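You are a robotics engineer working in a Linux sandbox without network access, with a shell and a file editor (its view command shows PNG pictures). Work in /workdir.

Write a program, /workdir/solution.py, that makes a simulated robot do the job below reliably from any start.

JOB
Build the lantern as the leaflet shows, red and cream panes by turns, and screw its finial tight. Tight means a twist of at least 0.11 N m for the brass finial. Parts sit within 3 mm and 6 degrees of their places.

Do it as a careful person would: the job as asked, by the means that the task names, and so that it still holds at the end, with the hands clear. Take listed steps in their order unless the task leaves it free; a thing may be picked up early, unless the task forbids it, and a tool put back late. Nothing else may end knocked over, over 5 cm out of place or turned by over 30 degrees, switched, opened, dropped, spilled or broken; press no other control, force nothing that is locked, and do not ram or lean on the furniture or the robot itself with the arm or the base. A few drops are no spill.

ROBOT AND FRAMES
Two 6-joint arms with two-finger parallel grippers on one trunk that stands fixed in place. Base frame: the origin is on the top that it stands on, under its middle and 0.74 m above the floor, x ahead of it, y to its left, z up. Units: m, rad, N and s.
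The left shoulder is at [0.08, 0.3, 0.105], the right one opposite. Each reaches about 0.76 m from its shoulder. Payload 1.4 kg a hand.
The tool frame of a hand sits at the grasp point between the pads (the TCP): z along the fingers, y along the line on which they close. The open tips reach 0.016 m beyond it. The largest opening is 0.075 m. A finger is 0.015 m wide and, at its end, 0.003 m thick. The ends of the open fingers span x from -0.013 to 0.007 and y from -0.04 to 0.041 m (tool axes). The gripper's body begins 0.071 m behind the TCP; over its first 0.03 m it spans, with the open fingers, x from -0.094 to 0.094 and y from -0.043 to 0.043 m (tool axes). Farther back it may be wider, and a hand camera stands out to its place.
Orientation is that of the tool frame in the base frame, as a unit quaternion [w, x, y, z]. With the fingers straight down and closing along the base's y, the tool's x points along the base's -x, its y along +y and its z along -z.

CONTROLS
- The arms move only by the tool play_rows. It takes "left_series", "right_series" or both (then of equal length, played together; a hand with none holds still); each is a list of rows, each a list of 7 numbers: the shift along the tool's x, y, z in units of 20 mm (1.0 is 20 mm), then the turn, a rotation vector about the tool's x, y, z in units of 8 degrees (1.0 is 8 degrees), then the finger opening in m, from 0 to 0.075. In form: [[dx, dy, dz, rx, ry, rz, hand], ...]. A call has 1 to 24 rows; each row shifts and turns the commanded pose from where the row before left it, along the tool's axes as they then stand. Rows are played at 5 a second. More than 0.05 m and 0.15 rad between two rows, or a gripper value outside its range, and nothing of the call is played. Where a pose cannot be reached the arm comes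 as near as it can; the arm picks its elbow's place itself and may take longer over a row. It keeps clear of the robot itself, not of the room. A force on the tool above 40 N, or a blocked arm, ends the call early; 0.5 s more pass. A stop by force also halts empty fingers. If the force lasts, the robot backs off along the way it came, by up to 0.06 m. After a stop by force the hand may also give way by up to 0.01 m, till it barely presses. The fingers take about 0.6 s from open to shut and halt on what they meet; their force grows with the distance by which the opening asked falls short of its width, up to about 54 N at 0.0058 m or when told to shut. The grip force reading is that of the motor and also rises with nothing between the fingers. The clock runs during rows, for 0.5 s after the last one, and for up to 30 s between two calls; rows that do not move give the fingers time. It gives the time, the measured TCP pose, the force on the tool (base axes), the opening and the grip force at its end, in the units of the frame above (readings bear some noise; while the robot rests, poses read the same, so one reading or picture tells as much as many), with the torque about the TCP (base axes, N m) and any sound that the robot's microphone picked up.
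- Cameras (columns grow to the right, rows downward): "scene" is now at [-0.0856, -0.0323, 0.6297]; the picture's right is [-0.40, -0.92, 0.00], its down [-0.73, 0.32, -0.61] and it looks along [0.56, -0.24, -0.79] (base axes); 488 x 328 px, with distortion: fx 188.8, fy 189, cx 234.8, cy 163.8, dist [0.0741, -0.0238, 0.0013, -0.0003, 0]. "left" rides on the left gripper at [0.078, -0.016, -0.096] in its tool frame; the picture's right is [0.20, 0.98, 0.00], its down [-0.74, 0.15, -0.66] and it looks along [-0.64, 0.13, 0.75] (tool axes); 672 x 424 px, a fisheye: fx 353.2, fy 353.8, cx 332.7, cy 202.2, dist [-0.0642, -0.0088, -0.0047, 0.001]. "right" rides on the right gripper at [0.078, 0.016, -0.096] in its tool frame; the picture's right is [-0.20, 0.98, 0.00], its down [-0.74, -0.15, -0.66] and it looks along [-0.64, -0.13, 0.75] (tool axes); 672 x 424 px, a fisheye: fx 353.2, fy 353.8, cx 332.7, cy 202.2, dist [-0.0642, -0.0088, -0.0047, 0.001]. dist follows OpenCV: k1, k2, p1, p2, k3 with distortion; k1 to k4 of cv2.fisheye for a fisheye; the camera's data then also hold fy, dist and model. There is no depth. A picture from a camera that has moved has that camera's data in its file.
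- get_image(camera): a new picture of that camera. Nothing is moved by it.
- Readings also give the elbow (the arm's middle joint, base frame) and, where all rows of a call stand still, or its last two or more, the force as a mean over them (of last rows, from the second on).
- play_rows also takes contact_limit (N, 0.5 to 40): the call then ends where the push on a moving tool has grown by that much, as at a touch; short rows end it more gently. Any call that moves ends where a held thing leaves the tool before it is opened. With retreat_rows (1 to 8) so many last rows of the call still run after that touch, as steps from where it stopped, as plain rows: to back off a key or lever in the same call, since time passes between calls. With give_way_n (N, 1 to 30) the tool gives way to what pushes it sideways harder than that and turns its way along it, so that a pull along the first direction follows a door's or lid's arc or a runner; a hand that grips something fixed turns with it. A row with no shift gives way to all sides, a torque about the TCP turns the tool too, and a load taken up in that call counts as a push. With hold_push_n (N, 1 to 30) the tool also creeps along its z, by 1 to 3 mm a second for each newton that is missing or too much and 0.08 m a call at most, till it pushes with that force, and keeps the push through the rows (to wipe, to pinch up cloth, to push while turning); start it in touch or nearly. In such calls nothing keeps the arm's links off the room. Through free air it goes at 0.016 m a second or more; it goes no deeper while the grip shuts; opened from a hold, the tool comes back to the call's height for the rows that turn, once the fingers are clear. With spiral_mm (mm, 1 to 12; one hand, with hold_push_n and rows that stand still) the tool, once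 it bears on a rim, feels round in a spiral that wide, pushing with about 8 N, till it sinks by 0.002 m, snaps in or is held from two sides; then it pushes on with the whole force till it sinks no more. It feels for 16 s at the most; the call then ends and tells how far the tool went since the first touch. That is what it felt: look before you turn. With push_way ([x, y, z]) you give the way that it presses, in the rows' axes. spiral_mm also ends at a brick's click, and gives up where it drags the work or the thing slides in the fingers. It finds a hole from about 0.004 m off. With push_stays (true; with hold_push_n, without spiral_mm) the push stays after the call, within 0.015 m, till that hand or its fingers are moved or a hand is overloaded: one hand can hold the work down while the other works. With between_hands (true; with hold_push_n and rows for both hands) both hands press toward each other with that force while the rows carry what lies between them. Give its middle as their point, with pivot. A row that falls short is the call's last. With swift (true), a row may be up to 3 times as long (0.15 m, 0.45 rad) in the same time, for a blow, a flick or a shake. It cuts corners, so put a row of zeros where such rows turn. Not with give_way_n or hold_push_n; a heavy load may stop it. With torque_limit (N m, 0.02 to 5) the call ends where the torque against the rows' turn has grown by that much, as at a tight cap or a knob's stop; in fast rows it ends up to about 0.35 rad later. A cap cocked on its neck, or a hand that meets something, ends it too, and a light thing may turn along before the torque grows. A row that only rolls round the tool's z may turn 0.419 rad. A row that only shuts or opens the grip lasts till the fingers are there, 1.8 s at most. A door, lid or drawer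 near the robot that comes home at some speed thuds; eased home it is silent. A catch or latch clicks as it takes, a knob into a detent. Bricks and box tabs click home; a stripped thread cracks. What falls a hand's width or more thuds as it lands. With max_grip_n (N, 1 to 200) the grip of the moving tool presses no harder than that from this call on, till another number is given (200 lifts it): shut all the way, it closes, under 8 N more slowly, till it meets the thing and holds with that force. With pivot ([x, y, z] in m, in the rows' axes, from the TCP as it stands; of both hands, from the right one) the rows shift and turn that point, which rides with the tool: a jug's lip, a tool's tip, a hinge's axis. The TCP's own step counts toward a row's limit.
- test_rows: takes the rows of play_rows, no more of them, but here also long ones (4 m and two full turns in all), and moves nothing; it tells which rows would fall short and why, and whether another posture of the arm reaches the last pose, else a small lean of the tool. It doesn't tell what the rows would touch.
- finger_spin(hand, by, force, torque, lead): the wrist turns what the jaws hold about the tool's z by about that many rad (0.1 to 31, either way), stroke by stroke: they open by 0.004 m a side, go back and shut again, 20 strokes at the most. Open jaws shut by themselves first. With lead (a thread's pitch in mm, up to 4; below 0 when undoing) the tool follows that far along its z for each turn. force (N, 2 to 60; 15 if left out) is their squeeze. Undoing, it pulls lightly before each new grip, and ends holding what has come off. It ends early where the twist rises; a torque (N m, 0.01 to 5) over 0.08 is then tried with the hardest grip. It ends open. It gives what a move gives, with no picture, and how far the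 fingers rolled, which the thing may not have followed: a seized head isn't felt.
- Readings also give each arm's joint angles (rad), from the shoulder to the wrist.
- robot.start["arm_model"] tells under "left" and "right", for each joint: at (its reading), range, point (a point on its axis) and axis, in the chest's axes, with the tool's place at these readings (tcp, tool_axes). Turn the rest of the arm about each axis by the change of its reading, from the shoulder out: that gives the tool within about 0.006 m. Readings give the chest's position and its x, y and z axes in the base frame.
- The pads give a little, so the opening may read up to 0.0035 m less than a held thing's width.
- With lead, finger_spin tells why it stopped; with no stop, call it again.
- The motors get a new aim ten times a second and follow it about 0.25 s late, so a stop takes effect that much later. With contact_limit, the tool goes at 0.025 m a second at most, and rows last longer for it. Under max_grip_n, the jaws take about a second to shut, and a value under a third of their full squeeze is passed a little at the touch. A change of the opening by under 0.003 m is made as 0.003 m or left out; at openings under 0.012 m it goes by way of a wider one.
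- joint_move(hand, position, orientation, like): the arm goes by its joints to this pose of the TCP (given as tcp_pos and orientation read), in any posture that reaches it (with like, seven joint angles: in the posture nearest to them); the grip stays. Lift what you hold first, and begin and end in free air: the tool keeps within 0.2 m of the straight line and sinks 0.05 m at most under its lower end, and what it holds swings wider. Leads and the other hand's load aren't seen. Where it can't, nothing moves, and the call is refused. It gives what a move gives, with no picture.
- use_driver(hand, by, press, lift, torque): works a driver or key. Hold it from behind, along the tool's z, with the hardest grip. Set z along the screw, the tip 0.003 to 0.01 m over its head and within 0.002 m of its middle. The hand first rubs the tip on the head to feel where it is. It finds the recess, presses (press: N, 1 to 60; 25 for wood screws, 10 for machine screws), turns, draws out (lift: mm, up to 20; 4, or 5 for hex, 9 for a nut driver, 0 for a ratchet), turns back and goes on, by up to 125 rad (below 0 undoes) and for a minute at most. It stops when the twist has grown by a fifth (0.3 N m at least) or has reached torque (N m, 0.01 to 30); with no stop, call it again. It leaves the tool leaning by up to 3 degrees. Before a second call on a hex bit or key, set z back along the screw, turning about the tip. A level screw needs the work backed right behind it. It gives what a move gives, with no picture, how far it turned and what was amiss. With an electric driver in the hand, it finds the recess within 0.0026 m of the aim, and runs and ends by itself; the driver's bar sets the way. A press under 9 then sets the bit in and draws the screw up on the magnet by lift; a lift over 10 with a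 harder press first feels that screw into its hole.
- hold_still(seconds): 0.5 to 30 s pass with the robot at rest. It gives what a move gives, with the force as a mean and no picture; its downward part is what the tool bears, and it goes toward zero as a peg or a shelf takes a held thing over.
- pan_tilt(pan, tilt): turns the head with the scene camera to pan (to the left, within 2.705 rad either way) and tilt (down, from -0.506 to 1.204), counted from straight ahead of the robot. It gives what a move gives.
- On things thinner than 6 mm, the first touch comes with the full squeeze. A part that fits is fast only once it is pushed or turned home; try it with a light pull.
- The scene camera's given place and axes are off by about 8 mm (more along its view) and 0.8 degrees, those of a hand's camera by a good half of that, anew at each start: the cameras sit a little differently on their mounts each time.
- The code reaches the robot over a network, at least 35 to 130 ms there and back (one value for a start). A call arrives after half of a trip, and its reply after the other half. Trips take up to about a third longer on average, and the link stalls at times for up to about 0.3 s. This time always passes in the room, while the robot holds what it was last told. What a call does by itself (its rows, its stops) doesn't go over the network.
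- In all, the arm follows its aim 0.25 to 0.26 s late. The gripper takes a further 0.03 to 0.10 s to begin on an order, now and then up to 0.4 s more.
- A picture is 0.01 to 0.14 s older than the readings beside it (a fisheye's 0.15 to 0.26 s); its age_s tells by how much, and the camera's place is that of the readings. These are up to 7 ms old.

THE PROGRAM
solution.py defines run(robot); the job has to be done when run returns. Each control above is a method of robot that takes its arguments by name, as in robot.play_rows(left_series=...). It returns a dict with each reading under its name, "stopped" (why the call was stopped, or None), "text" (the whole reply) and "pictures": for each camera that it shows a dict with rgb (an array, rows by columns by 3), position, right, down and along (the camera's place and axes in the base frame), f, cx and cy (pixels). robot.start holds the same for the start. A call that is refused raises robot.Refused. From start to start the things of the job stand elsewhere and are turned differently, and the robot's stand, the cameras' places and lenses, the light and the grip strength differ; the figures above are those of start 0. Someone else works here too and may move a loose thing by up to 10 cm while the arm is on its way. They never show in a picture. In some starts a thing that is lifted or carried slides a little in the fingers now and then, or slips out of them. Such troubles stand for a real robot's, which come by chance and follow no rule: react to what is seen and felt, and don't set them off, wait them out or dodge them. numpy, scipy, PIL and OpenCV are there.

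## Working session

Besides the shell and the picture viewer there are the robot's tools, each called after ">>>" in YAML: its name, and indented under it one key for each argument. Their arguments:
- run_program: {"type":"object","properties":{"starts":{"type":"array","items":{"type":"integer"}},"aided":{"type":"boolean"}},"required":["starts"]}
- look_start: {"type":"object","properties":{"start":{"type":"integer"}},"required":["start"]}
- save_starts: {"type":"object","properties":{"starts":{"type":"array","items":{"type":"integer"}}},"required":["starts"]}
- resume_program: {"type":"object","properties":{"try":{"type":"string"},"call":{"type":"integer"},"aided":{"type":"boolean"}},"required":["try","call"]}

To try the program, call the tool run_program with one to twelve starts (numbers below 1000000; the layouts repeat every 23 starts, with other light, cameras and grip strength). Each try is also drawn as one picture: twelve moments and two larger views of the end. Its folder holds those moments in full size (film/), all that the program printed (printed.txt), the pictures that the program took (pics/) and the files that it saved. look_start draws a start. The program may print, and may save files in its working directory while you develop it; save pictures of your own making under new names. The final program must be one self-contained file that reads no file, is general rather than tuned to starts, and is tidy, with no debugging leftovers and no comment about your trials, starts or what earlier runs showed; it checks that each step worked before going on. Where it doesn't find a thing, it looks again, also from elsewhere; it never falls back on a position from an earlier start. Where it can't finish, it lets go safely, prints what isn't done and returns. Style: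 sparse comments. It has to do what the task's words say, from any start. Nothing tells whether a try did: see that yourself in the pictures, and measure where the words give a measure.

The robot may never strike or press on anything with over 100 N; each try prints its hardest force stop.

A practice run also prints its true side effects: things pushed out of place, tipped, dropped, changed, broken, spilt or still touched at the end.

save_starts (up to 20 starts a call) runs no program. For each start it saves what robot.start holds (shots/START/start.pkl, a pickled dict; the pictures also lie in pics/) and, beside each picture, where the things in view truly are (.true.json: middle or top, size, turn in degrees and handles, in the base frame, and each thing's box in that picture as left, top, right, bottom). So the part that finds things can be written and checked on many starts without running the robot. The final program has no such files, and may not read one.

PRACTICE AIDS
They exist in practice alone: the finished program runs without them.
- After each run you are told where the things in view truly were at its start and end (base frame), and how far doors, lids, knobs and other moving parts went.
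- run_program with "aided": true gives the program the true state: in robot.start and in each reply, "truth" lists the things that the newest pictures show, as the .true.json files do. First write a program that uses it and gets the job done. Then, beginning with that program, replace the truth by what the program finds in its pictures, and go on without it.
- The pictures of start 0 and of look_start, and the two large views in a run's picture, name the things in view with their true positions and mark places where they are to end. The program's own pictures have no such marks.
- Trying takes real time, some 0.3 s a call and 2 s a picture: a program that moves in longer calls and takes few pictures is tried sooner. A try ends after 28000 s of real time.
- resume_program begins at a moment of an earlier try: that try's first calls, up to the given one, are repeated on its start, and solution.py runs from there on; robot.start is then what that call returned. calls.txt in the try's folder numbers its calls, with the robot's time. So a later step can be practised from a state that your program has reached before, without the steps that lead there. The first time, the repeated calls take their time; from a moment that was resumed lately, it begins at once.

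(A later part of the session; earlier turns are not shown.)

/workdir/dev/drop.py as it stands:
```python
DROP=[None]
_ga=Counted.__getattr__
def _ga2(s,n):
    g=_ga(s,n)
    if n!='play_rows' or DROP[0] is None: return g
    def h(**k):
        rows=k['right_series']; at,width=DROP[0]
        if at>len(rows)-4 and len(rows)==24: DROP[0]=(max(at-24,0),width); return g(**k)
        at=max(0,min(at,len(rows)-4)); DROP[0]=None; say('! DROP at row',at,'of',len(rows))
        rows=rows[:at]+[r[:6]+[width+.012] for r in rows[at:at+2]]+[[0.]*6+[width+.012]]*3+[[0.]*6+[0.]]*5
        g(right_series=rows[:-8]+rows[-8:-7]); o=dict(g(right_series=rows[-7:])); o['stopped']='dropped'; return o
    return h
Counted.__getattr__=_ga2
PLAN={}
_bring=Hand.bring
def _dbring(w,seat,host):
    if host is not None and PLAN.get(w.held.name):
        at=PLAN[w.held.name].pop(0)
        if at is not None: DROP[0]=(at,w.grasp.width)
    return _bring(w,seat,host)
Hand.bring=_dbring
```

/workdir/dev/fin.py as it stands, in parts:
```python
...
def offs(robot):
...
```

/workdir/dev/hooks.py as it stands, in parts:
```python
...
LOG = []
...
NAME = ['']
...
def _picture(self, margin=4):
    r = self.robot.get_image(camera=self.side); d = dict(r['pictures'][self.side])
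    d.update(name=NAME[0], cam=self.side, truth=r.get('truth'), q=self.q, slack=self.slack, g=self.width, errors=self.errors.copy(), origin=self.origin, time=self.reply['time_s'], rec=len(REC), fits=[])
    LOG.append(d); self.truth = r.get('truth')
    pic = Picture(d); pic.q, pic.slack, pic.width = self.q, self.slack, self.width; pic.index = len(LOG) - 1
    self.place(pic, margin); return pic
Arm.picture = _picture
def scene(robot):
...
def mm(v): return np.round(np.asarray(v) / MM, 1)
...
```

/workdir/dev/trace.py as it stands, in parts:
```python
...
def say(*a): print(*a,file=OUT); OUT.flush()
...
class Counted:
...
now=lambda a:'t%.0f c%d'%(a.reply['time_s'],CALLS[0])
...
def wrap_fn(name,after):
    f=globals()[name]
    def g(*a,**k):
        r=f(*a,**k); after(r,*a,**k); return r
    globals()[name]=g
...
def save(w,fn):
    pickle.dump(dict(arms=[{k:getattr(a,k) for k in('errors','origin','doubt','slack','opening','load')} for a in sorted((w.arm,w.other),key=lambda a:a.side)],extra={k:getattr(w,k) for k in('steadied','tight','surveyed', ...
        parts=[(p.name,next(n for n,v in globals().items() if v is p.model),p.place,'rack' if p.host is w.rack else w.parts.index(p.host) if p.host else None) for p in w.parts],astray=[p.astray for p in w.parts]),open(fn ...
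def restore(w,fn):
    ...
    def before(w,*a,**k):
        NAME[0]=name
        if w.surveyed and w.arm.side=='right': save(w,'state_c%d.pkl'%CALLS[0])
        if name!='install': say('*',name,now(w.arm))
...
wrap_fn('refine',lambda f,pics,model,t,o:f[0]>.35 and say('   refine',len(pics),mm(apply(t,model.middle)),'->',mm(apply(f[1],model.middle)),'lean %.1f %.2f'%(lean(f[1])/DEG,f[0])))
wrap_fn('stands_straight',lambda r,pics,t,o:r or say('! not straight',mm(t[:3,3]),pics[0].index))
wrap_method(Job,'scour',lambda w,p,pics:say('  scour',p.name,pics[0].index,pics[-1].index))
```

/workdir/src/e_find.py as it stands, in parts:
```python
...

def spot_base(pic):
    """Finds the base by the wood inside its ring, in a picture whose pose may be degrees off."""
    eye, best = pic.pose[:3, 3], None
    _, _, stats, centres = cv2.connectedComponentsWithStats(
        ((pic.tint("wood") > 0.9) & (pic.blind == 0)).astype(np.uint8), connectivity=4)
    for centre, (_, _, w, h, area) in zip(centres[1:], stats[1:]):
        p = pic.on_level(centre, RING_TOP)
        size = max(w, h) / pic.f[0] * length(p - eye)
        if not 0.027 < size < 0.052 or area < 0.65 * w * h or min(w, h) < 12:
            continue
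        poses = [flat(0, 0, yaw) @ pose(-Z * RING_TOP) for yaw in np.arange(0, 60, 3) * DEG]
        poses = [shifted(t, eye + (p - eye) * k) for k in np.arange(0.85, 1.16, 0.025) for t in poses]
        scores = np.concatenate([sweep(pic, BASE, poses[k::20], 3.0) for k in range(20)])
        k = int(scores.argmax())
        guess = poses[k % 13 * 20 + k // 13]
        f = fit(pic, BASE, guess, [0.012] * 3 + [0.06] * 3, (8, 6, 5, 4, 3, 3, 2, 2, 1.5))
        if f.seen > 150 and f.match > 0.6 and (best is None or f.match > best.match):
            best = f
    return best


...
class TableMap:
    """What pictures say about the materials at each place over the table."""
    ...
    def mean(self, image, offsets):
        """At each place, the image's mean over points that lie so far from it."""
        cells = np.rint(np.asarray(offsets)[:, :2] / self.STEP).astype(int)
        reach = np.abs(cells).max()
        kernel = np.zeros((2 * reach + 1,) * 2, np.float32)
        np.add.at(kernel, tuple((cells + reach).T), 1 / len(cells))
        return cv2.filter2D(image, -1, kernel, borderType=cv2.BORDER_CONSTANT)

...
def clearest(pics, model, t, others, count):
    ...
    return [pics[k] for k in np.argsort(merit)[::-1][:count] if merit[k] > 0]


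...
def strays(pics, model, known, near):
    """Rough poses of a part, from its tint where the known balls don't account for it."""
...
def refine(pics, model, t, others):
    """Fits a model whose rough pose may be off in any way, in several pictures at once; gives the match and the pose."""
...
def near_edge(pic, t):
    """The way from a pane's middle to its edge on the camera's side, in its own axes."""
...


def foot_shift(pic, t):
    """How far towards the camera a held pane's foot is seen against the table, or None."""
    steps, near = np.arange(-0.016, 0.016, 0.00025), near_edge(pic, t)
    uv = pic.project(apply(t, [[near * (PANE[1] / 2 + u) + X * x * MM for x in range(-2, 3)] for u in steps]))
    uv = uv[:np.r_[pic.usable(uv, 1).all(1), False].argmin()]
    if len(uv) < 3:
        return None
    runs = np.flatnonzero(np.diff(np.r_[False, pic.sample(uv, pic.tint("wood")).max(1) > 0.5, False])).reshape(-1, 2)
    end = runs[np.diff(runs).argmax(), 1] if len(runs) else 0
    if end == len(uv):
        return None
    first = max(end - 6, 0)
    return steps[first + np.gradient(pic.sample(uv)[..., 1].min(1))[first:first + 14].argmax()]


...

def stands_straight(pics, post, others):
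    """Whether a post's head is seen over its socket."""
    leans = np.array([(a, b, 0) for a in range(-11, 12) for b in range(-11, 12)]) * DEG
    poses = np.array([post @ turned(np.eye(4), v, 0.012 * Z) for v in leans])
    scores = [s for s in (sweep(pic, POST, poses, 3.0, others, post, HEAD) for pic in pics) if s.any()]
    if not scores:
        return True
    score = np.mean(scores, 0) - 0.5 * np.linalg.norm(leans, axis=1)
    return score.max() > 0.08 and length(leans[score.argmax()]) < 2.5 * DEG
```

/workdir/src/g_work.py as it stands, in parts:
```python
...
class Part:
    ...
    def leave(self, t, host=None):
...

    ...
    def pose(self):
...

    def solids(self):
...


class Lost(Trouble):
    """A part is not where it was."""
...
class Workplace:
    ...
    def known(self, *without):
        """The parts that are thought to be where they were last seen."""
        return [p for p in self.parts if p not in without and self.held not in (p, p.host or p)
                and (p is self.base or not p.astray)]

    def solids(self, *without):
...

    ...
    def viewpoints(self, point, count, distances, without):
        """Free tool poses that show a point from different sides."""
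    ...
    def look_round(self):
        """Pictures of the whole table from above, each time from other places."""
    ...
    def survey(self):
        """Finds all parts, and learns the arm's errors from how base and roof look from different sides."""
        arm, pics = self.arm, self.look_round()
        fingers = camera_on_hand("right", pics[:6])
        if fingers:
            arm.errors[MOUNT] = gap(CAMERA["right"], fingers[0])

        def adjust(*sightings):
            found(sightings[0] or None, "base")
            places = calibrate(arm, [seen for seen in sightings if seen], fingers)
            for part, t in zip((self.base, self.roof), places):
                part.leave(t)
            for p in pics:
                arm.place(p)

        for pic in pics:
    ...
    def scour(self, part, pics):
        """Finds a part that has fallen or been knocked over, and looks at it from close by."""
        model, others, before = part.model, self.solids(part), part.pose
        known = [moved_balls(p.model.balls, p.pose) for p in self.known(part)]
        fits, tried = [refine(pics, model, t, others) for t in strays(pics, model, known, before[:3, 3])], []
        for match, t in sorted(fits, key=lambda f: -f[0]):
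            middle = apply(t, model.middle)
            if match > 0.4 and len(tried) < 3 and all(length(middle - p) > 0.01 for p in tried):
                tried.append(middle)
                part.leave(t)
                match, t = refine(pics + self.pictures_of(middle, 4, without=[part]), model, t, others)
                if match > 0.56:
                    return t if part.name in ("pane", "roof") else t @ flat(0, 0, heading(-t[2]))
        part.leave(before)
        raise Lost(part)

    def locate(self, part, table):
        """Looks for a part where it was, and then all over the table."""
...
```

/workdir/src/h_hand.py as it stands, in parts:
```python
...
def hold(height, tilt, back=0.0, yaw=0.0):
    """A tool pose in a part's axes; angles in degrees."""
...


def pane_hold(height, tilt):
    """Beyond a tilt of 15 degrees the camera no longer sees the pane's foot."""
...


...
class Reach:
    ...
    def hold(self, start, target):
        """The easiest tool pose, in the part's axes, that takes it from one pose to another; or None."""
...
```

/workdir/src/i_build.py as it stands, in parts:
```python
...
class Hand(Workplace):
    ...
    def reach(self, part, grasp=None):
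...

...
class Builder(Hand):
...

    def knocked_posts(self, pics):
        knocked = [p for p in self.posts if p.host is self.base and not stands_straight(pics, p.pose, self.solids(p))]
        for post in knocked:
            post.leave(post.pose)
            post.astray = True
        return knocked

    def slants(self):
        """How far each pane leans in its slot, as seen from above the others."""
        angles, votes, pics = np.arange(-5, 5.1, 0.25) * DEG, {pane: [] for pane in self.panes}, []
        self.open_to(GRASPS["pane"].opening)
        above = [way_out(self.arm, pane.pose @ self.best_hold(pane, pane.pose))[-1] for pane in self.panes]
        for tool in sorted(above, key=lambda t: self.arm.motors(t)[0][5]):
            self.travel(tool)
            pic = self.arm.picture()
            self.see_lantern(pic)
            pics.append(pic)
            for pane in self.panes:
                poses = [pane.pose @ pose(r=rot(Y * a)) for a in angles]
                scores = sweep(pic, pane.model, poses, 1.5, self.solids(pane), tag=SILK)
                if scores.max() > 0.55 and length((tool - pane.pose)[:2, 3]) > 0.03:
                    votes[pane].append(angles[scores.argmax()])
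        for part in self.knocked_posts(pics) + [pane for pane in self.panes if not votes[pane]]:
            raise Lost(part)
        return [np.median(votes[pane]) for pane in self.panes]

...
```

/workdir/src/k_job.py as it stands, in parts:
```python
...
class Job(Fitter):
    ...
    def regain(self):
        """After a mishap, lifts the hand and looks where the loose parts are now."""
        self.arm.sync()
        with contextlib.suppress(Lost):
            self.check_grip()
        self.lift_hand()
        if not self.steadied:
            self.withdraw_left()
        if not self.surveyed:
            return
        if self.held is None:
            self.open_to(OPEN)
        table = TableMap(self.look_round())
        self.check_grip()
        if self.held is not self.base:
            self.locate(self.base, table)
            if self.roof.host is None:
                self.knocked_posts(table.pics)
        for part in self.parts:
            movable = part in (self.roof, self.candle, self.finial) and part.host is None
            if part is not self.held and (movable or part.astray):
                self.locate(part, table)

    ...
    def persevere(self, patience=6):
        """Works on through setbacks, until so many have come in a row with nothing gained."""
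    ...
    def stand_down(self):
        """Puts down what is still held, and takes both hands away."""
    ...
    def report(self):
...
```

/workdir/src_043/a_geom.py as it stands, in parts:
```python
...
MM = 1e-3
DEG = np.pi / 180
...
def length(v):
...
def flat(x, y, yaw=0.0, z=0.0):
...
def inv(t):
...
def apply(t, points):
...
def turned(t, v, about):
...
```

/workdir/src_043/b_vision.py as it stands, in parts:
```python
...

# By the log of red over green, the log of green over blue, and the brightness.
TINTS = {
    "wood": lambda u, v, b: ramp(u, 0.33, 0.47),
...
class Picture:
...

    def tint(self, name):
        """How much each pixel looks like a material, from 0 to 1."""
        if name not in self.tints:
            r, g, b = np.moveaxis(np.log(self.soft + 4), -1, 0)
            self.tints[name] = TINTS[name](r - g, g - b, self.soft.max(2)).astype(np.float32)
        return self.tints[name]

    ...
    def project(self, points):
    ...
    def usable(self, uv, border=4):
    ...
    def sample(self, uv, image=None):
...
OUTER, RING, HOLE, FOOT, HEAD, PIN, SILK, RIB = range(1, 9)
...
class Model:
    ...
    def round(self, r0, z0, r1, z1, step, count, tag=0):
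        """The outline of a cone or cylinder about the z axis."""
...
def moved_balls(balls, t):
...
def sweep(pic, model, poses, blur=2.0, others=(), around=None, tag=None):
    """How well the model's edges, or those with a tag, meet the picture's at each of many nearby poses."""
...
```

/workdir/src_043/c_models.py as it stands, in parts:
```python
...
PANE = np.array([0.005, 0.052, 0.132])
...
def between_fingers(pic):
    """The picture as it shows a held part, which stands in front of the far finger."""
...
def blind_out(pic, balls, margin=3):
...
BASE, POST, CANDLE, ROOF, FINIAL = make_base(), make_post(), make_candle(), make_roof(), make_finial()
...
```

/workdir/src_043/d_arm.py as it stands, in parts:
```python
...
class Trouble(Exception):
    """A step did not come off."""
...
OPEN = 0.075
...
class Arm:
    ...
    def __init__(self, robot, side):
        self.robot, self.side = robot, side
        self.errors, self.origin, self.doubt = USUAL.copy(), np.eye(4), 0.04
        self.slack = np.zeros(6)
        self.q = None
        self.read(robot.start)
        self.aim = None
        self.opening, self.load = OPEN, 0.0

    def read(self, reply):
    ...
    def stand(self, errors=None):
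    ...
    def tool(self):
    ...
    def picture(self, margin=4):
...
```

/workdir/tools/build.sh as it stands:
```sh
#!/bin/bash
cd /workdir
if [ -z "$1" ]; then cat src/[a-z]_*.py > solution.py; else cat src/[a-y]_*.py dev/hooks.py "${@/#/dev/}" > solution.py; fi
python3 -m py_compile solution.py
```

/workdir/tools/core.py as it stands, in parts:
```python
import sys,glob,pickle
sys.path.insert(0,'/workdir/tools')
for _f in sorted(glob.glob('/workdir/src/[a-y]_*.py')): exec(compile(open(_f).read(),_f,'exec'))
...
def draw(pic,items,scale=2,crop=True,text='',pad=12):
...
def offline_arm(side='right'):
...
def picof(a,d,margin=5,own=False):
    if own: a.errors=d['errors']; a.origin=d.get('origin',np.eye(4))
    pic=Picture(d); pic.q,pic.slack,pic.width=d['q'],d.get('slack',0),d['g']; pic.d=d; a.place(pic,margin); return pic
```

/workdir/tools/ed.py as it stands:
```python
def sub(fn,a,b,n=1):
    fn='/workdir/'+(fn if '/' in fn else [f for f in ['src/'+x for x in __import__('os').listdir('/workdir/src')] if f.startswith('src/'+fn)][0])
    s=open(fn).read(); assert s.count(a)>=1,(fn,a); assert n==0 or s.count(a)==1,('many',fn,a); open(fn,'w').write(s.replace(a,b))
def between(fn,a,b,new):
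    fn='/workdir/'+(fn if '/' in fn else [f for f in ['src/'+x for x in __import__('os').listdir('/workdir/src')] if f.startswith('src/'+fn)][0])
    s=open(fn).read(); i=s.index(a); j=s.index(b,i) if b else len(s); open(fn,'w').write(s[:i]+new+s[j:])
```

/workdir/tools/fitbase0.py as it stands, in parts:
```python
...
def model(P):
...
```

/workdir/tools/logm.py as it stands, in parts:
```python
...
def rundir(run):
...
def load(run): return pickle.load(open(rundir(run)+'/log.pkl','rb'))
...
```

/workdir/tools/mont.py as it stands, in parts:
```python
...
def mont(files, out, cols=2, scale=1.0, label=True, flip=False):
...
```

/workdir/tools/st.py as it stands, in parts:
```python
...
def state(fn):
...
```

```bash
cd /workdir; cat > /tmp/e1.py <<'E'
import sys; sys.path.insert(0,'/workdir/tools')
from ed import *
sub('b_','''    def tint(self, name):
''','''    def balance(self, gains):
        self.rgb, self.soft, self.tints = self.rgb * np.float32(gains), self.soft * np.float32(gains), {}

    def tint(self, name):
''')
sub('b_','''# By the log of red over green, the log of green over blue, and the brightness.
''','''# Pictures are balanced to give the table this colour. Materials then go by the log of red over green,
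# the log of green over blue, and the brightness.
TABLE_COLOUR = np.array([112.0, 91.0, 68.0])
''')
sub('d_','''        self.opening, self.load = OPEN, 0.0
''','''        self.opening, self.load, self.gains = OPEN, 0.0, np.ones(3)
''')
sub('d_','''        pic.q, pic.slack, pic.width = self.q, self.slack, self.width
''','''        pic.q, pic.slack, pic.width = self.q, self.slack, self.width
        pic.balance(self.gains)
''')
sub('e_','''def spot_base(pic):''','''def table_colour(pics):
    points = np.array([(x, y, 0) for x in np.arange(0.1, 0.45, 0.01) for y in np.arange(-0.5, 0.1, 0.01)])
    return np.median(np.vstack([pic.sample(uv)[pic.usable(uv)] for pic in pics for uv in [pic.project(points)]]), 0)


def spot_base(pic):''')
sub('g_','''        arm, pics = self.arm, self.look_round()
        fingers''','''        arm, pics = self.arm, self.look_round()
        gains = TABLE_COLOUR / table_colour(pics)
        arm.gains = arm.gains * gains
        for pic in pics:
            pic.balance(gains)
        fingers''')
sub('dev/hooks.py','''pic.index = len(LOG) - 1
''','''pic.index = len(LOG) - 1; pic.balance(self.gains); d['gains'] = self.gains
''')
sub('dev/trace.py',"('errors','origin','doubt','slack','opening','load')","('errors','origin','doubt','slack','opening','load','gains')")
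sub('tools/core.py',"pic.d=d; a.place","pic.d=d; pic.balance(d.get('gains',a.gains)); a.place")
E
python3 /tmp/e1.py; cd tools; cat > wb4.py <<'E'
from st import *
import re,os
rows=[]
for run in ['044.38','044.34','043.2','042.17','041.2','041.17','040.15','040.17','040.14','040.24','040.27','040.3','040.2']:
    L=load(run); a=offline_arm()
    S=[d for d in L[:13] if d['name']=='survey']
    if S:
        c=table_colour([picof(a,d,18) for d in S]); a.gains=TABLE_COLOUR/c
    g=None; o=[]; first=False
    for l in open(rundir(run)+'/trace.txt'):
        m=re.match(r'TAKE pane .* tilt (-?\d+) h ([\d.]+)',l)
        if m: g=pane_hold(float(m[2]),abs(int(m[1]))); first=True
        m=re.match(r'\s+lantern (\d+)',l)
        if m and g is not None and first:
            first=False; d=L[int(m[1])]; p=picof(a,d,4,own=True); v=between_fingers(p); t=p.tool@inv(g)
            steps, near = np.arange(-0.016, 0.016, 0.001), near_edge(v, t)
            uv = v.project(apply(t, [[near * (PANE[1] / 2 + u) + X * x * MM for x in range(-2, 3)] for u in steps]))
            s=v.sample(uv); u=np.log((s[...,0]+4)/(s[...,1]+4)).max(1); ok=v.usable(uv,1).all(1); fs=foot_shift(v,t)
            if fs is None: o.append('None'); continue
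            A=u[(steps<fs-.001)&ok]; B=u[(steps>fs+.002)&ok]
            o.append('%+.1f %.2f/%.2f'%(fs*1e3,A.min() if len(A) else np.nan,B.max() if len(B) else np.nan))
    print(run,a.gains.round(2),' | '.join(o))
E
python3 wb4.py
```

```text
044.38 [1.14 0.91 0.82] +2.8 0.62/0.20 | +0.5 0.53/0.20
044.34 [0.86 0.86 0.88] +0.8 0.67/0.19 | +2.8 0.56/0.21 | -1.0 0.72/0.17 | -0.7 0.62/0.18 | -2.0 0.65/0.18 | None
043.2 [0.99 0.94 0.89] -1.0 0.51/0.17 | -1.5 0.65/0.20
042.17 [1. 1. 1.] -3.2 0.70/0.22 | +1.3 0.49/0.23 | None | -3.5 0.58/0.20 | None
041.2 [0.99 0.94 0.89] None | -2.2 0.66/0.20 | None | -1.2 0.61/0.18 | None | +0.0 0.65/0.24
041.17 [0.94 0.98 1.01] None | -1.5 0.54/0.17 | None | -2.0 0.53/0.15 | None | -1.5 0.56/0.22
040.15 [0.92 0.96 1.04] +0.8 0.71/nan | None | +0.8 0.62/0.21 | None | +2.8 0.65/nan | None
040.17 [0.94 0.98 1.  ] None | +4.8 0.48/0.17
040.14 [1.05 1.06 1.09] None | +3.5 0.55/0.20 | None | None | None | None
040.24 [1.06 1.1  1.15] None | +6.5 0.56/0.19 | None | +3.5 0.58/0.16 | None | None
040.27 [0.96 0.97 0.99] None | +5.3 0.58/0.20 | None | None | None | None
040.3 [1.01 1.   1.  ] None | +6.5 0.55/0.20 | None | +1.8 0.60/0.17 | None | None
040.2 [0.99 0.94 0.9 ] None | +2.3 0.58/0.21 | None
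```

```bash
cd /workdir; cat > /tmp/e1.py <<'E'
import sys; sys.path.insert(0,'/workdir/tools')
from ed import *
sub('e_','''pic.tint("wood")).max(1) > 0.5''','''pic.tint("wood")).max(1) > 0.2''')
between('e_','def stands_straight(',None,'''def knocked(pics, post, others):
    """The pose of a post whose head isn't seen over its socket, or else None."""
    leans = np.array([(a, b, 0) for a in range(-11, 12) for b in range(-11, 12)]) * DEG
    poses = np.array([post @ turned(np.eye(4), v, 0.012 * Z) for v in leans])
    scores = [s for s in (sweep(pic, POST, poses, 3.0, others, post, HEAD) for pic in pics) if s.any()]
    if not scores:
        return None
    score = np.mean(scores, 0) - 0.5 * np.linalg.norm(leans, axis=1)
    return None if score.max() > 0.08 and length(leans[score.argmax()]) < 2.5 * DEG else poses[score.argmax()]
''')
between('i_','    def knocked_posts(','    def slants(','''    def knocked_posts(self, pics):
        for post in self.posts:
            t = knocked(pics, post.pose, self.solids(post)) if post.host is self.base else None
            if t is not None:
                post.leave(t)
                post.astray = True
        return [post for post in self.posts if post.astray]

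''')
sub('g_','''for t in strays(pics, model, known, before[:3, 3])], []''','''for t in [before] + strays(pics, model, known, before[:3, 3])], []''')
sub('dev/trace.py',"wrap_fn('stands_straight',lambda r,pics,t,o:r or say('! not straight',mm(t[:3,3]),pics[0].index))","wrap_fn('knocked',lambda r,pics,t,o:r is None or say('! not straight',mm(t[:3,3]),r[:2,2].round(2),pics[0].index))")
E
python3 /tmp/e1.py; cd tools; cat > t1.py <<'E'
from st import *
L=load('044.38')
for st,i,j in [('c411',78,88),('c411',88,100),('c411',100,110)]:
    w=state('/workdir/runs/044_start38/state_%s.pkl'%st); a=w.arm; a.gains=np.array([1.14,.91,.82])
    pics=[picof(a,d,6,own=True) for d in L[i:j]]
    for p in pics: blind_out(p, moved_balls(w.held.model.balls, p.tool @ w.in_hand))
    a.q=pics[-1].q
    w.locate(w.base,TableMap(pics))
    ks=w.knocked_posts(pics); print(len(ks),[t for t in L[i]['truth'] if 'post' in t['name'] and t['tilt']>3])
    for part in ks:
        m,p=refine(pics,POST,part.pose,w.solids(part)); print((apply(part.pose,POST.middle)*1e3).round(1),part.pose[:3,2].round(3),'->',(apply(p,POST.middle)*1e3).round(1),p[:3,2].round(3),(p[:3,3]*1e3).round(1),'%.2f'%m)
        known=[moved_balls(p.model.balls,p.pose) for p in w.known(part)]
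        print([round(refine(pics,POST,t,w.solids(part))[0],2) for t in strays(pics,POST,known,part.pose[:3,3])])
        part.leave(p); print(len(w.viewpoints(apply(p,POST.middle),4,(0.16,.2),[part])))
        ims=[draw(q,[(POST,p)],3,True) for q in clearest(pics,POST,p,w.solids(part),5)]
        h,w.held=w.held,None; h.leave(flat(.1,-.15)); g=w.reach(part).hold(p,p); print('hold',None if g is None else g[2].round(3))
mont(ims,'/workdir/view/a.png',5,1)
E
python3 t1.py
```

```text
1 [{'name': 'lantern post', 'centre': [0.257, -0.413, 0.092], 'size': [0.013, 0.013, 0.146], 'yaw': 163.0, 'tilt': 7, 'foot_top_z': [0.019, 0.166]}]
[ 268.2 -417.7   91.4] [0.051 0.111 0.992] -> [ 267.8 -417.4   92.2] [0.033 0.117 0.993] [ 265.4 -426.    19.8] 0.59
[np.float64(0.05), np.float64(0.05), np.float64(0.05), np.float64(0.05), np.float64(0.22), np.float64(0.23), np.float64(0.14), np.float64(0.21)]
0
hold [-0.174  0.    -0.985  0.133]
0 [{'name': 'lantern post', 'centre': [0.257, -0.413, 0.092], 'size': [0.013, 0.013, 0.146], 'yaw': 163.0, 'tilt': 7, 'foot_top_z': [0.019, 0.166]}]
1 [{'name': 'lantern post', 'centre': [0.252, -0.429, 0.092], 'size': [0.013, 0.013, 0.146], 'yaw': 173.0, 'tilt': 8, 'foot_top_z': [0.019, 0.166]}]
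[ 263.3 -433.9   91.3] [-0.03  -0.154  0.988] -> [ 263.  -434.3   91.8] [-0.045 -0.133  0.99 ] [ 266.3 -424.5   19.5] 0.59
[np.float64(0.22), np.float64(0.05), np.float64(0.24), np.float64(0.05), np.float64(0.26), np.float64(0.13), np.float64(0.23), np.float64(0.13)]
0
hold [-0.242  0.    -0.97   0.133]
```

View /workdir/view/a.png

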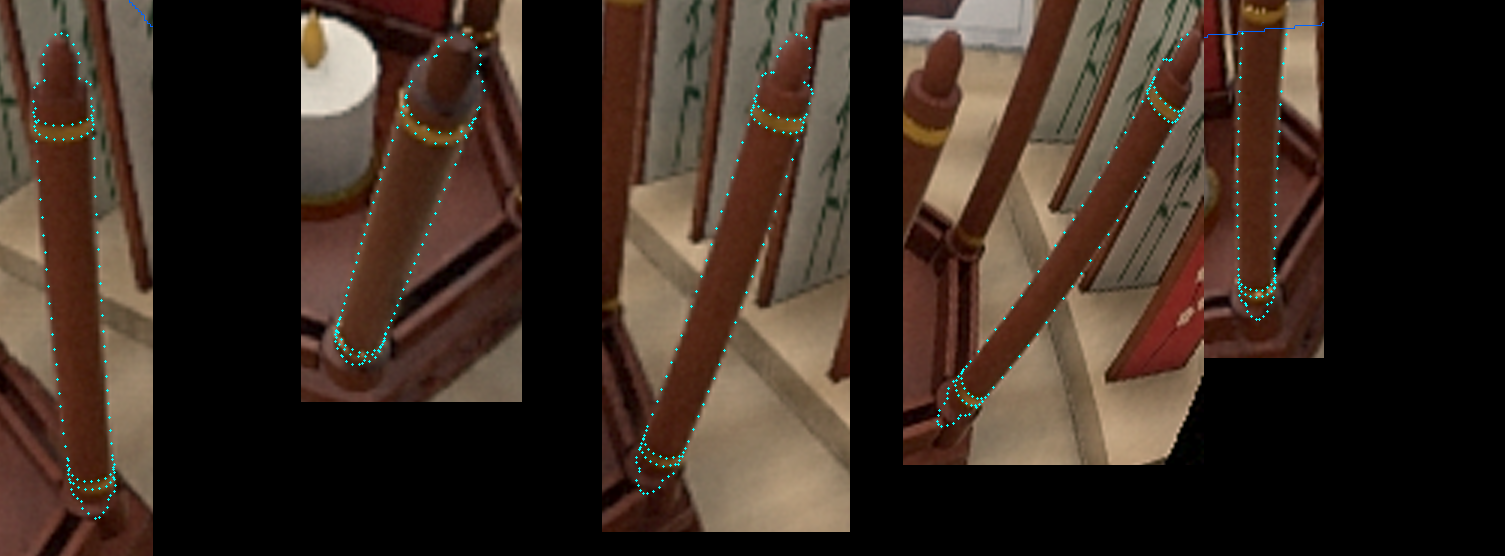

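```bash
cd /workdir; cat > /tmp/e1.py <<'E'
import sys; sys.path.insert(0,'/workdir/tools')
from ed import *
between('i_','    def knocked_posts(','    def slants(','''    def check_posts(self, pics):
        """Posts that have been knocked count as loose again; true if all still stand."""
        for post in self.posts:
            t = knocked(pics, post.pose, self.solids(post)) if post.host is self.base else None
            if t is not None:
                match, fitted = refine(pics, POST, t, self.solids(post))
                post.leave(fitted if match > 0.45 else t)
                post.astray = match <= 0.45
        return all(post.host is self.base for post in self.posts)

''')
sub('i_','''        for part in self.knocked_posts(pics) + [pane for pane in self.panes if not votes[pane]]:
            raise Lost(part)
''','''        if not self.check_posts(pics):
            raise Trouble("a post has been knocked")
        for pane in self.panes:
            if not votes[pane]:
                raise Lost(pane)
''')
sub('k_','self.knocked_posts(','self.check_posts(')
sub('g_','(p is self.base or not p.astray)]','(p is self.base or not p.astray or self.held is not None)]')
E
python3 /tmp/e1.py; grep -n "" runs/044_start34/trace.txt | sed -n '154,330p' | grep -v "  rack\|lantern\|taken" | cut -c1-150
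```

```text
154:TAKE post [ 111.7 -291.5] tilt 64 h 0.118 w 13 lean 90 t719 c465
155:  see 122 [ 0.3  0.3 -1.  -0.   0.1 -0. ] 0.91/82 true-est [ 0.2 -2.6  1.8] tilt 90/90.1
156:  see 123 [ 0.3 -0.4  0.1 -0.2  0.  -0. ] 0.82/78 true-est [ 0.  -2.5  2.1] tilt 90/90.1
157:  held 124 slid 0.5 [ 0.5  0.1  0.2 -0.  -0.1  0. ] 0.75/52 used true-est [ 0.3 -1.9  1.1] tilt 89/90.6
159: SET [ 253.3 -126.9    2. ] lean 0 yaw 45 t745 c478
160: PUT t745 c478
161:  held 125 slid 0.6 [ 0. -0.  0.  0.  0.  0.] 0.79/52 kept true-est [-1.3 -3.5  0.4] tilt 178/1.2
162:  held 126 slid 0.6 [ 0. -0.  0.  0.  0.  0.] 0.79/52 kept true-est [-1.  -3.6  2. ] tilt 180/0.8
163:  lower [-0.9 -2.  16.8] -> [-0.8  1.2  5.3] True F -0.4 t759 c489
164:  lower [ 0.6 -1.5  7.9] -> [ 0.6 -1.4  6. ] False F 3.4 t766 c494
165:  lower [-0.1 -1.  16.7] -> [-0.3  1.1  6.1] True F 0.5 t773 c502
166:  lower [ 1.2 -2.8  8.5] -> [ 0.7 -2.3  6.5] False F 4.3 t778 c506
167:  lower [-0.5 -3.5 16.7] -> [-0.4 -1.8  6.8] True F -0.6 t786 c514
168:  lower [ 0.6 -4.8  8.5] -> [ 0.5 -5.4  8.2] False F 3.6 t791 c518
169:  lower [ 0.2  0.2 15.2] -> [ 0.7 -1.5  6. ] True F -0.5 t798 c525
170:  lower [ 1.1 -5.1  8.7] -> [ 0.9 -5.1  6.2] False F 2.8 t802 c529
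171:  lower [ 0.2 -3.5 17. ] -> [ 0.3 -3.7  5.7] True F 0.2 t811 c538
172:  lower [ 0.6 -7.4  9.6] -> [ 0.4 -7.6  7.8] False F 2.9 t816 c542
173:  held 127 slid 3.6 [ 0.4  0.2 -0.6  0.   1.4 -0.1] 0.81/52 used true-est [-2.1 -2.9  1.8] tilt 178/1.6
174:  held 128 slid 1.3 [ 0. -0.  0.  0.  0.  0.] 0.78/51 kept true-est [-1.4 -3.3  1.5] tilt 180/1.1
175:  held 129 slid 1.4 [ 0. -0.  0.  0.  0.  0.] 0.73/51 kept true-est [-1.2 -2.9  1.3] tilt 178/0.8
176:  lower [-0.3 -1.6 16.2] -> [-0.2  0.7  5.3] True F -0.2 t832 c559
177:  lower [-0.2 -2.4  5.1] -> [ 0.2 -1.7 -3.3] True F 1.0 t838 c564
178:  DONE  true-est [ 0.1 -1.8  0.5] tilt 180/0.0
179:  set  true-est [ 0.1 -1.8  0.5] tilt 180/0.0 t844 c569
180:TAKE post [ 253.3 -126.9] tilt 10 h 0.133 w 13 lean 0 t844 c569
181:  see 131 [ 2.4 -0.3 -0.5 -0.3 -0.1  0. ] 0.73/113 true-est [-1.6 -3.5  1.1] tilt 180/0.3
182:  see 132 [-1.   0.7 -0.3  0.1  0.1 -0. ] 0.71/112 true-est [-0.6 -3.3  1.4] tilt 180/0.1
183:  held 133 slid 0.7 [-0.3  0.2  0.6 -0.   0.3  0. ] 0.72/106 used true-est [-1.1 -3.1  1.3] tilt 180/0.4
185: PUT t860 c579
187:  held 134 slid 0.4 [ 0. -0.  0.  0.  0.  0.] 0.36/73 kept true-est [-1.9 -1.1  1. ] tilt 180/0.4
189:  held 135 slid 0.9 [ 0. -0.  0.  0.  0.  0.] 0.42/69 kept true-est [-1.6 -0.5  0.8] tilt 180/0.3
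190:  lower [-0.3 -0.9 16. ] -> [0.1 0.2 6.5] True F -1.5 t876 c596
191:  lower [-0.5  0.2 -1.2] -> [-0.4  0.4 -1.7] False F 2.6 t880 c599
193:  DONE  true-est [-0.9 -0.8  0.3] tilt 180/0.4
194:TAKE post [ 489.2 -319.4] tilt -90 h 0.090 w 13 lean 90 t886 c604
195:  see 137 [-1.2  0.   0.6 -0.1  0.1 -0. ] 0.81/125 true-est [ 1.2 -0.4  1.4] tilt 90/89.8
196:  see 138 [ 0.5  0.8 -0.6  0.1 -0.2  0. ] 0.61/112 true-est [ 0.3 -0.6  1.2] tilt 90/90.0
197:  held 139 slid 1.6 [-0.   0.4  1.4 -0.   0.1  0. ] 0.70/66 used true-est [ 1.3 -0.8  0.3] tilt 90/89.4
199: SET [ 167.7 -497.     6.5] lean 90 yaw 180 t916 c618
200:  held 140 slid 0.2 [-0. -0. -0.  0.  0.  0.] 0.88/66 kept true-est [ 3.4 -1.4  1.1] tilt 90/89.9
201:  set  true-est [ 4.4 -5.6 18.5] tilt 90/89.5 t954 c635
202:TAKE post [ 167.8 -493.9] tilt 56 h 0.118 w 13 lean 90 t954 c635
203:  see 141 [-0.4 -3.5 -1.   0.   0.1 -0. ] 0.91/95 true-est [ 1.4 -3.1  1.2] tilt 90/89.6
204:  see 142 [ 0.5 -0.   0.1 -0.1  0.   0. ] 0.88/80 true-est [ 1.5 -3.1  1.6] tilt 90/89.6
205:  held 143 slid 1.0 [ 0.3  0.1  0.7  0.   0.5 -0. ] 0.81/52 used true-est [ 2.  -2.8  1.3] tilt 90/90.3
207: SET [ 253.3 -126.9    2. ] lean 0 yaw 45 t981 c650
208: PUT t981 c650
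209:  held 144 slid 2.6 [ 0.2  0.1  0.4 -0.2 -1.1  0.2] 0.85/53 used true-est [ 1.  -1.1  1.7] tilt 176/1.8
210:  held 145 slid 0.6 [-0. -0. -0.  0.  0.  0.] 0.83/52 kept true-est [ 1.3 -0.8  0.7] tilt 179/0.8
211:  lower [ 0.3 -1.5 15.6] -> [0.9 2.8 3.5] True F -1.6 t1003 c663
212:  lower [0.2 1.5 2.9] -> [ 0.9  1.3 -2. ] False F 3.6 t1010 c670
213:  DONE  true-est [ 0.9 -0.9  0.3] tilt 180/0.0
214:  set  true-est [ 0.9 -0.9  0.3] tilt 180/0.0 t1016 c675
215:TAKE post [ 253.3 -126.9] tilt 10 h 0.133 w 13 lean 0 t1016 c675
216:  see 147 [-1.8  0.3 -0.9  0.2  1.9  0. ] 0.63/112 true-est [ 0.5 -1.4  1.3] tilt 180/1.9
217:  see 148 [ 3.9 -0.5 -0.1 -0.2 -1.7 -0. ] 0.72/110 true-est [-1.  -2.4  1.5] tilt 180/0.2
218:  held 149 slid 0.3 [-0.2  0.1  0.3 -0.   0.1  0. ] 0.73/106 used true-est [-1.2 -2.7  1.6] tilt 180/0.1
220: PUT t1033 c687
222:  held 150 slid 1.1 [-0. -0. -0.  0.  0.  0.] 0.41/106 kept true-est [-1.6 -1.1  1.6] tilt 180/0.3
224:  held 151 slid 1.2 [-0. -0. -0.  0.  0.  0.] 0.42/106 kept true-est [-1.4 -0.2  1.5] tilt 179/0.5
225:  lower [ 0.1 -2.6 16.8] -> [0.6 0.8 6. ] True F 0.2 t1051 c705
226:  lower [ 0.3 -0.3 -0.8] -> [ 0.1 -0.2 -1.1] False F 3.9 t1056 c709
228:  DONE  true-est [ 0.  -1.2  0.3] tilt 180/0.3
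229:TAKE pane [ 224.3 -485. ] tilt 15 h 0.114 w 5 lean 0 t1062 c714
233: PUT t1090 c728
235:   foot 155 -0.5
237:  lower [ 1.2 -0.8 17.4] -> [-0.6  0.   5.1] True F -0.1 t1113 c747
238:  lower [-0.6  0.1  0.4] -> [-0.3 -0.  -0.1] False F 2.5 t1118 c751
240:  DONE  true-est [-3.7 -1.7 -0.1] tilt 4/0.2
241:TAKE pane [ 271.1 -486.6] tilt 10 h 0.122 w 5 lean 0 t1131 c757
245: PUT t1146 c765
247:   foot 160 3.0
248:!  SLID 160
249:! square t1166 c767
250:  lower [-194.1    9.2  124.6] -> [-194.     6.2  111.9] False F 2.4 t1199 c785
251:   foot 161 1.0
252:   foot 162 0.0
253:  squared  [0.3 0.  0.8 0.  0.3 0. ] t1213 c795
255:   foot 163 0.0
257:  lower [-0.2 -1.3 16.9] -> [-0.  -0.8  6.6] True F 0.2 t1242 c826
258:  lower [ 0.4 -0.6  0.3] -> [-0.1 -1.   0.1] False F 3.3 t1248 c831
260:  DONE  true-est [-0.5 -0.1 -0.1] tilt 0/0.3
261:TAKE pane [ 315.3 -487.1] tilt 15 h 0.114 w 5 lean 0 t1261 c837
265: PUT t1278 c847
267:   foot 168 -1.2
269:  lower [-1.  -1.1 17.1] -> [0.3 0.2 7.6] True F -0.8 t1305 c869
270:  lower [0.2 0.5 0.4] -> [-0.3  0.2  0.7] False F 5.0 t1309 c872
272:  DONE  true-est [-1.2 -0.5  0.2] tilt 0/0.2
273:TAKE pane [ 360.1 -486.9] tilt 15 h 0.114 w 5 lean 0 t1322 c878
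277: PUT t1347 c887
279:   foot 173 -1.2
280:  steer failed [-1.6  0.4  0.7] [-13.  10.  88.  76.  75. -63.] t1372 c906
282:  lower [-0.7 -0.4 17.2] -> [ 0.4  0.1 12.6] False F 2.9 t1385 c923
283:  lower [-1.6 -0.3 16. ] -> [-0.2  0.5  7.7] True F 0.3 t1391 c930
284:  lower [-0.3  0.8 -0.7] -> [-0.1  0.8 -1.2] False F 2.4 t1396 c934
286:  DONE  true-est [-0.4 -0.6 -0.2] tilt 0/0.2
287:TAKE pane [ 405.9 -486.5] tilt 15 h 0.114 w 5 lean 0 t1409 c940
291: PUT t1433 c949
293:   foot 178 -0.2
295:  lower [ 0.4 -0.7 15.8] -> [0.1 0.3 6.9] True F -0.3 t1452 c964
296:  lower [0.2 0.1 0.1] -> [-0.   0.   0.1] False F 3.5 t1458 c969
298:  DONE  true-est [-2.3 -0.2  0.2] tilt 0/0.2
299:TAKE pane [ 449.9 -488.2] tilt 20 h 0.114 w 5 lean 0 t1471 c975
303: PUT t1494 c985
305:   foot 183 None
307:  lower [ 1.  -0.6 16.3] -> [-0.3  0.7  7.2] True F -0.7 t1512 c1001
308:  lower [-0.9  1.1  0.2] -> [-0.7  1.2 -0.5] False F 2.3 t1518 c1006
310:  DONE  true-est [-1.1 -0.6 -0. ] tilt 0/0.1
311:* straighten_panes t1532 c1012
318:! slants 187 [-3.5    0.125  0.     0.5    0.    -0.25 ] true [-4, 0, 0, 0, 0, 0]
326:! slants 194 [-0.25   0.125 -0.125  0.25   0.    -0.125] true [0, 0, 0, 0, 0, 0]
328:TAKE roof [401.  -96.3] tilt 20 h 0.056 w 30 lean 0 t1677 c1051
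329:  see 200 [ 1.1  1.1 -0.4 -0.2 -0.1  0. ] 0.82/214 true-est [-1.9 -0.2  0.5] tilt 0/0.1
330:  see 201 [-0.8  0.1  0.5  0.1  0.   0.2] 0.75/193 true-est [-1.2  0.2  0.1] tilt 0/0.0
```

```bash
cd /workdir; cat dev/p16.py | tail -20; sed -n '405,414p' runs/044_start38/calls.txt | cut -c1-120; cat > dev/p19.py <<'E'
def probe(robot):
    robot=Counted(robot); w=Job(robot); restore(w,'/workdir/runs/044_start38/state_c411.pkl'); w.arm.gains=np.array([1.14,.91,.82])
    PLAN.update(finial=[4]); w.rise=w.regain
    try:
        w.persevere(4); w.stand_down(); w.report(); say(offs(robot))
    except Exception as e:
        print('ERROR',NAME[0],repr(e)); say(traceback.format_exc()); say(offs(robot)); w.arm.picture()
    print(now(w.arm))
E
tools/build.sh trace.py fin.py drop.py p19.py
```

```text
PERT=iter([(0,5,0),(0,0,5),(0,3,-5),(4,2,3),(-3,6,-9),(0,0,0)])
_take0=Hand.take
def _ptake(w,part,g):
    if part.name!='pane': return _take0(w,part,g)
    x,z,a=next(PERT,(0,0,0)); d=pose((x*MM,0,-z*MM),rot(Y*a*DEG)); say('! pert',x,z,a)
    _take0(w,part,g@d); w.in_hand=d@w.in_hand; w.planned_hold=g
Hand.take=_ptake
def probe(robot):
    robot=Counted(robot); w=Job(robot); NAME[0]='res'
    restore(w,'/workdir/runs/041_start17/state_c332.pkl')
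    try:
        for model, first in ((RED, 0), (CREAM, 1)):
            w.fill([p for p in w.panes if p.model is model], [slot_place(k) for k in range(first, 6, 2)])
        w.straighten_panes(); say(offs(robot))
    except Exception as e:
        print('ERROR',NAME[0],repr(e)); say(traceback.format_exc()); scene(robot); w.arm.picture()
    print(now(w.arm))
405 603.3 s joint_move
406 605.5 s play_rows
407 606.3 s play_rows
408 607.1 s play_rows
409 607.9 s play_rows
410 608.9 s play_rows
411 611.3 s play_rows
412 612.1 s joint_move
413 614.5 s play_rows
414 618.5 s play_rows
```

```bash
cd /workdir; ls; ls runs | tail -8; wc -l src/* solution.py; cat dev/p19.py dev/drop.py dev/p18.py
```

```text
__pycache__
dev
pics
runs
shots
solution.py
src
src_040
src_041
src_043
start0
tools
view
040_start3
041_start17
041_start2
042_start17
043_start17
043_start2
044_start34
044_start38
   174 src/a_geom.py
   392 src/b_vision.py
   210 src/c_models.py
   264 src/d_arm.py
   332 src/e_find.py
   127 src/f_plan.py
   275 src/g_work.py
   156 src/h_hand.py
   459 src/i_build.py
   151 src/j_finial.py
    80 src/k_job.py
     7 src/z_run.py
  2826 solution.py
  5453 total
def probe(robot):
    robot=Counted(robot); w=Job(robot); restore(w,'/workdir/runs/044_start38/state_c411.pkl'); w.arm.gains=np.array([1.14,.91,.82])
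    PLAN.update(finial=[4]); w.rise=w.regain
    try:
        w.persevere(4); w.stand_down(); w.report(); say(offs(robot))
    except Exception as e:
        print('ERROR',NAME[0],repr(e)); say(traceback.format_exc()); say(offs(robot)); w.arm.picture()
    print(now(w.arm))
DROP=[None]
_ga=Counted.__getattr__
def _ga2(s,n):
    g=_ga(s,n)
    if n!='play_rows' or DROP[0] is None: return g
    def h(**k):
        rows=k['right_series']; at,width=DROP[0]
        if at>len(rows)-4 and len(rows)==24: DROP[0]=(max(at-24,0),width); return g(**k)
        at=max(0,min(at,len(rows)-4)); DROP[0]=None; say('! DROP at row',at,'of',len(rows))
        rows=rows[:at]+[r[:6]+[width+.012] for r in rows[at:at+2]]+[[0.]*6+[width+.012]]*3+[[0.]*6+[0.]]*5
        g(right_series=rows[:-8]+rows[-8:-7]); o=dict(g(right_series=rows[-7:])); o['stopped']='dropped'; return o
    return h
Counted.__getattr__=_ga2
PLAN={}
_bring=Hand.bring
def _dbring(w,seat,host):
    if host is not None and PLAN.get(w.held.name):
        at=PLAN[w.held.name].pop(0)
        if at is not None: DROP[0]=(at,w.grasp.width)
    return _bring(w,seat,host)
Hand.bring=_dbring
def probe(robot):
    robot=Counted(robot); w=Job(robot); NAME[0]='survey'
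    y=[t for t in robot.start['truth'] if t['name']=='lantern base'][0]['centre'][1]
    if y>-.35: PLAN.update(post=[3,None,None,5]); Job.fit_finial=lambda w:None
    else: PLAN.update(finial=[4])
    try:
        w.persevere(4); w.stand_down(); w.report(); say(offs(robot))
    except Exception as e:
        print('ERROR',NAME[0],repr(e)); say(traceback.format_exc()); say(offs(robot)); w.arm.picture()
    print(now(w.arm))
```

>>> resume_program:
  try: "044_start38"
  call: 411
  aided: true

```text
start 38: the program ran to its end; ended at 2037 s after 757 calls; force stops 0; side effects: none; picture: runs/047_start38/film.png
truly, at the start (base frame, m): lantern base middle [0.258, -0.394, 0.016], turned -179.0 degrees; electric candle middle [0.075, -0.446, 0.033], turned -174.0 degrees; lantern post middle [0.157, -0.081, 0.075], turned -90.0 degrees; red silk pane middle [0.177, -0.532, 0.069], turned -90.0 degrees; lantern post middle [0.157, -0.127, 0.075], turned -90.0 degrees; cream silk pane middle [0.312, -0.532, 0.069], turned -90.0 degrees; lantern post middle [0.157, -0.173, 0.075], turned -90.0 degrees; red silk pane middle [0.222, -0.532, 0.069], turned -90.0 degrees; lantern post middle [0.203, -0.081, 0.075], turned -90.0 degrees; cream silk pane middle [0.357, -0.532, 0.069], turned -90.0 degrees; lantern post middle [0.203, -0.127, 0.075], turned -90.0 degrees; red silk pane middle [0.267, -0.532, 0.069], turned -90.0 degrees; lantern post middle [0.203, -0.173, 0.075], turned -90.0 degrees; cream silk pane middle [0.402, -0.532, 0.069], turned -90.0 degrees; lantern roof middle [0.354, -0.147, 0.034], turned 56.0 degrees; brass finial middle [0.382, -0.618, 0.012], turned -72.0 degrees
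truly, at the end (base frame, m): lantern base middle [0.306, -0.37, 0.016], turned 163.0 degrees; electric candle middle [0.306, -0.37, 0.051], turned -102.0 degrees; lantern post middle [0.253, -0.42, 0.092], turned 156.0 degrees; lantern post middle [0.322, -0.441, 0.092], turned 179.0 degrees; cream silk pane middle [0.348, -0.416, 0.084], turned 43.0 degrees; red silk pane middle [0.288, -0.43, 0.084], turned -17.0 degrees; lantern post middle [0.238, -0.35, 0.092], turned -165.0 degrees; cream silk pane middle [0.323, -0.31, 0.084], turned -17.0 degrees; lantern post middle [0.29, -0.3, 0.092], turned -121.0 degrees; red silk pane middle [0.264, -0.324, 0.084], turned 43.0 degrees; lantern post middle [0.359, -0.322, 0.092], turned -121.0 degrees; cream silk pane middle [0.245, -0.385, 0.084], turned -77.0 degrees; lantern roof middle [0.306, -0.371, 0.187], turned -17.0 degrees; brass finial middle [0.306, -0.371, 0.232], turned -40.0 degrees; long apron middle [0.35, 0.383, 0.016], turned -90.0 degrees; stone plinth middle [0.235, 0.383, 0.008], turned -90.0 degrees
Setback: the finial is not where it was.
The lantern is built and its finial is tight.
t2037 c1168
```

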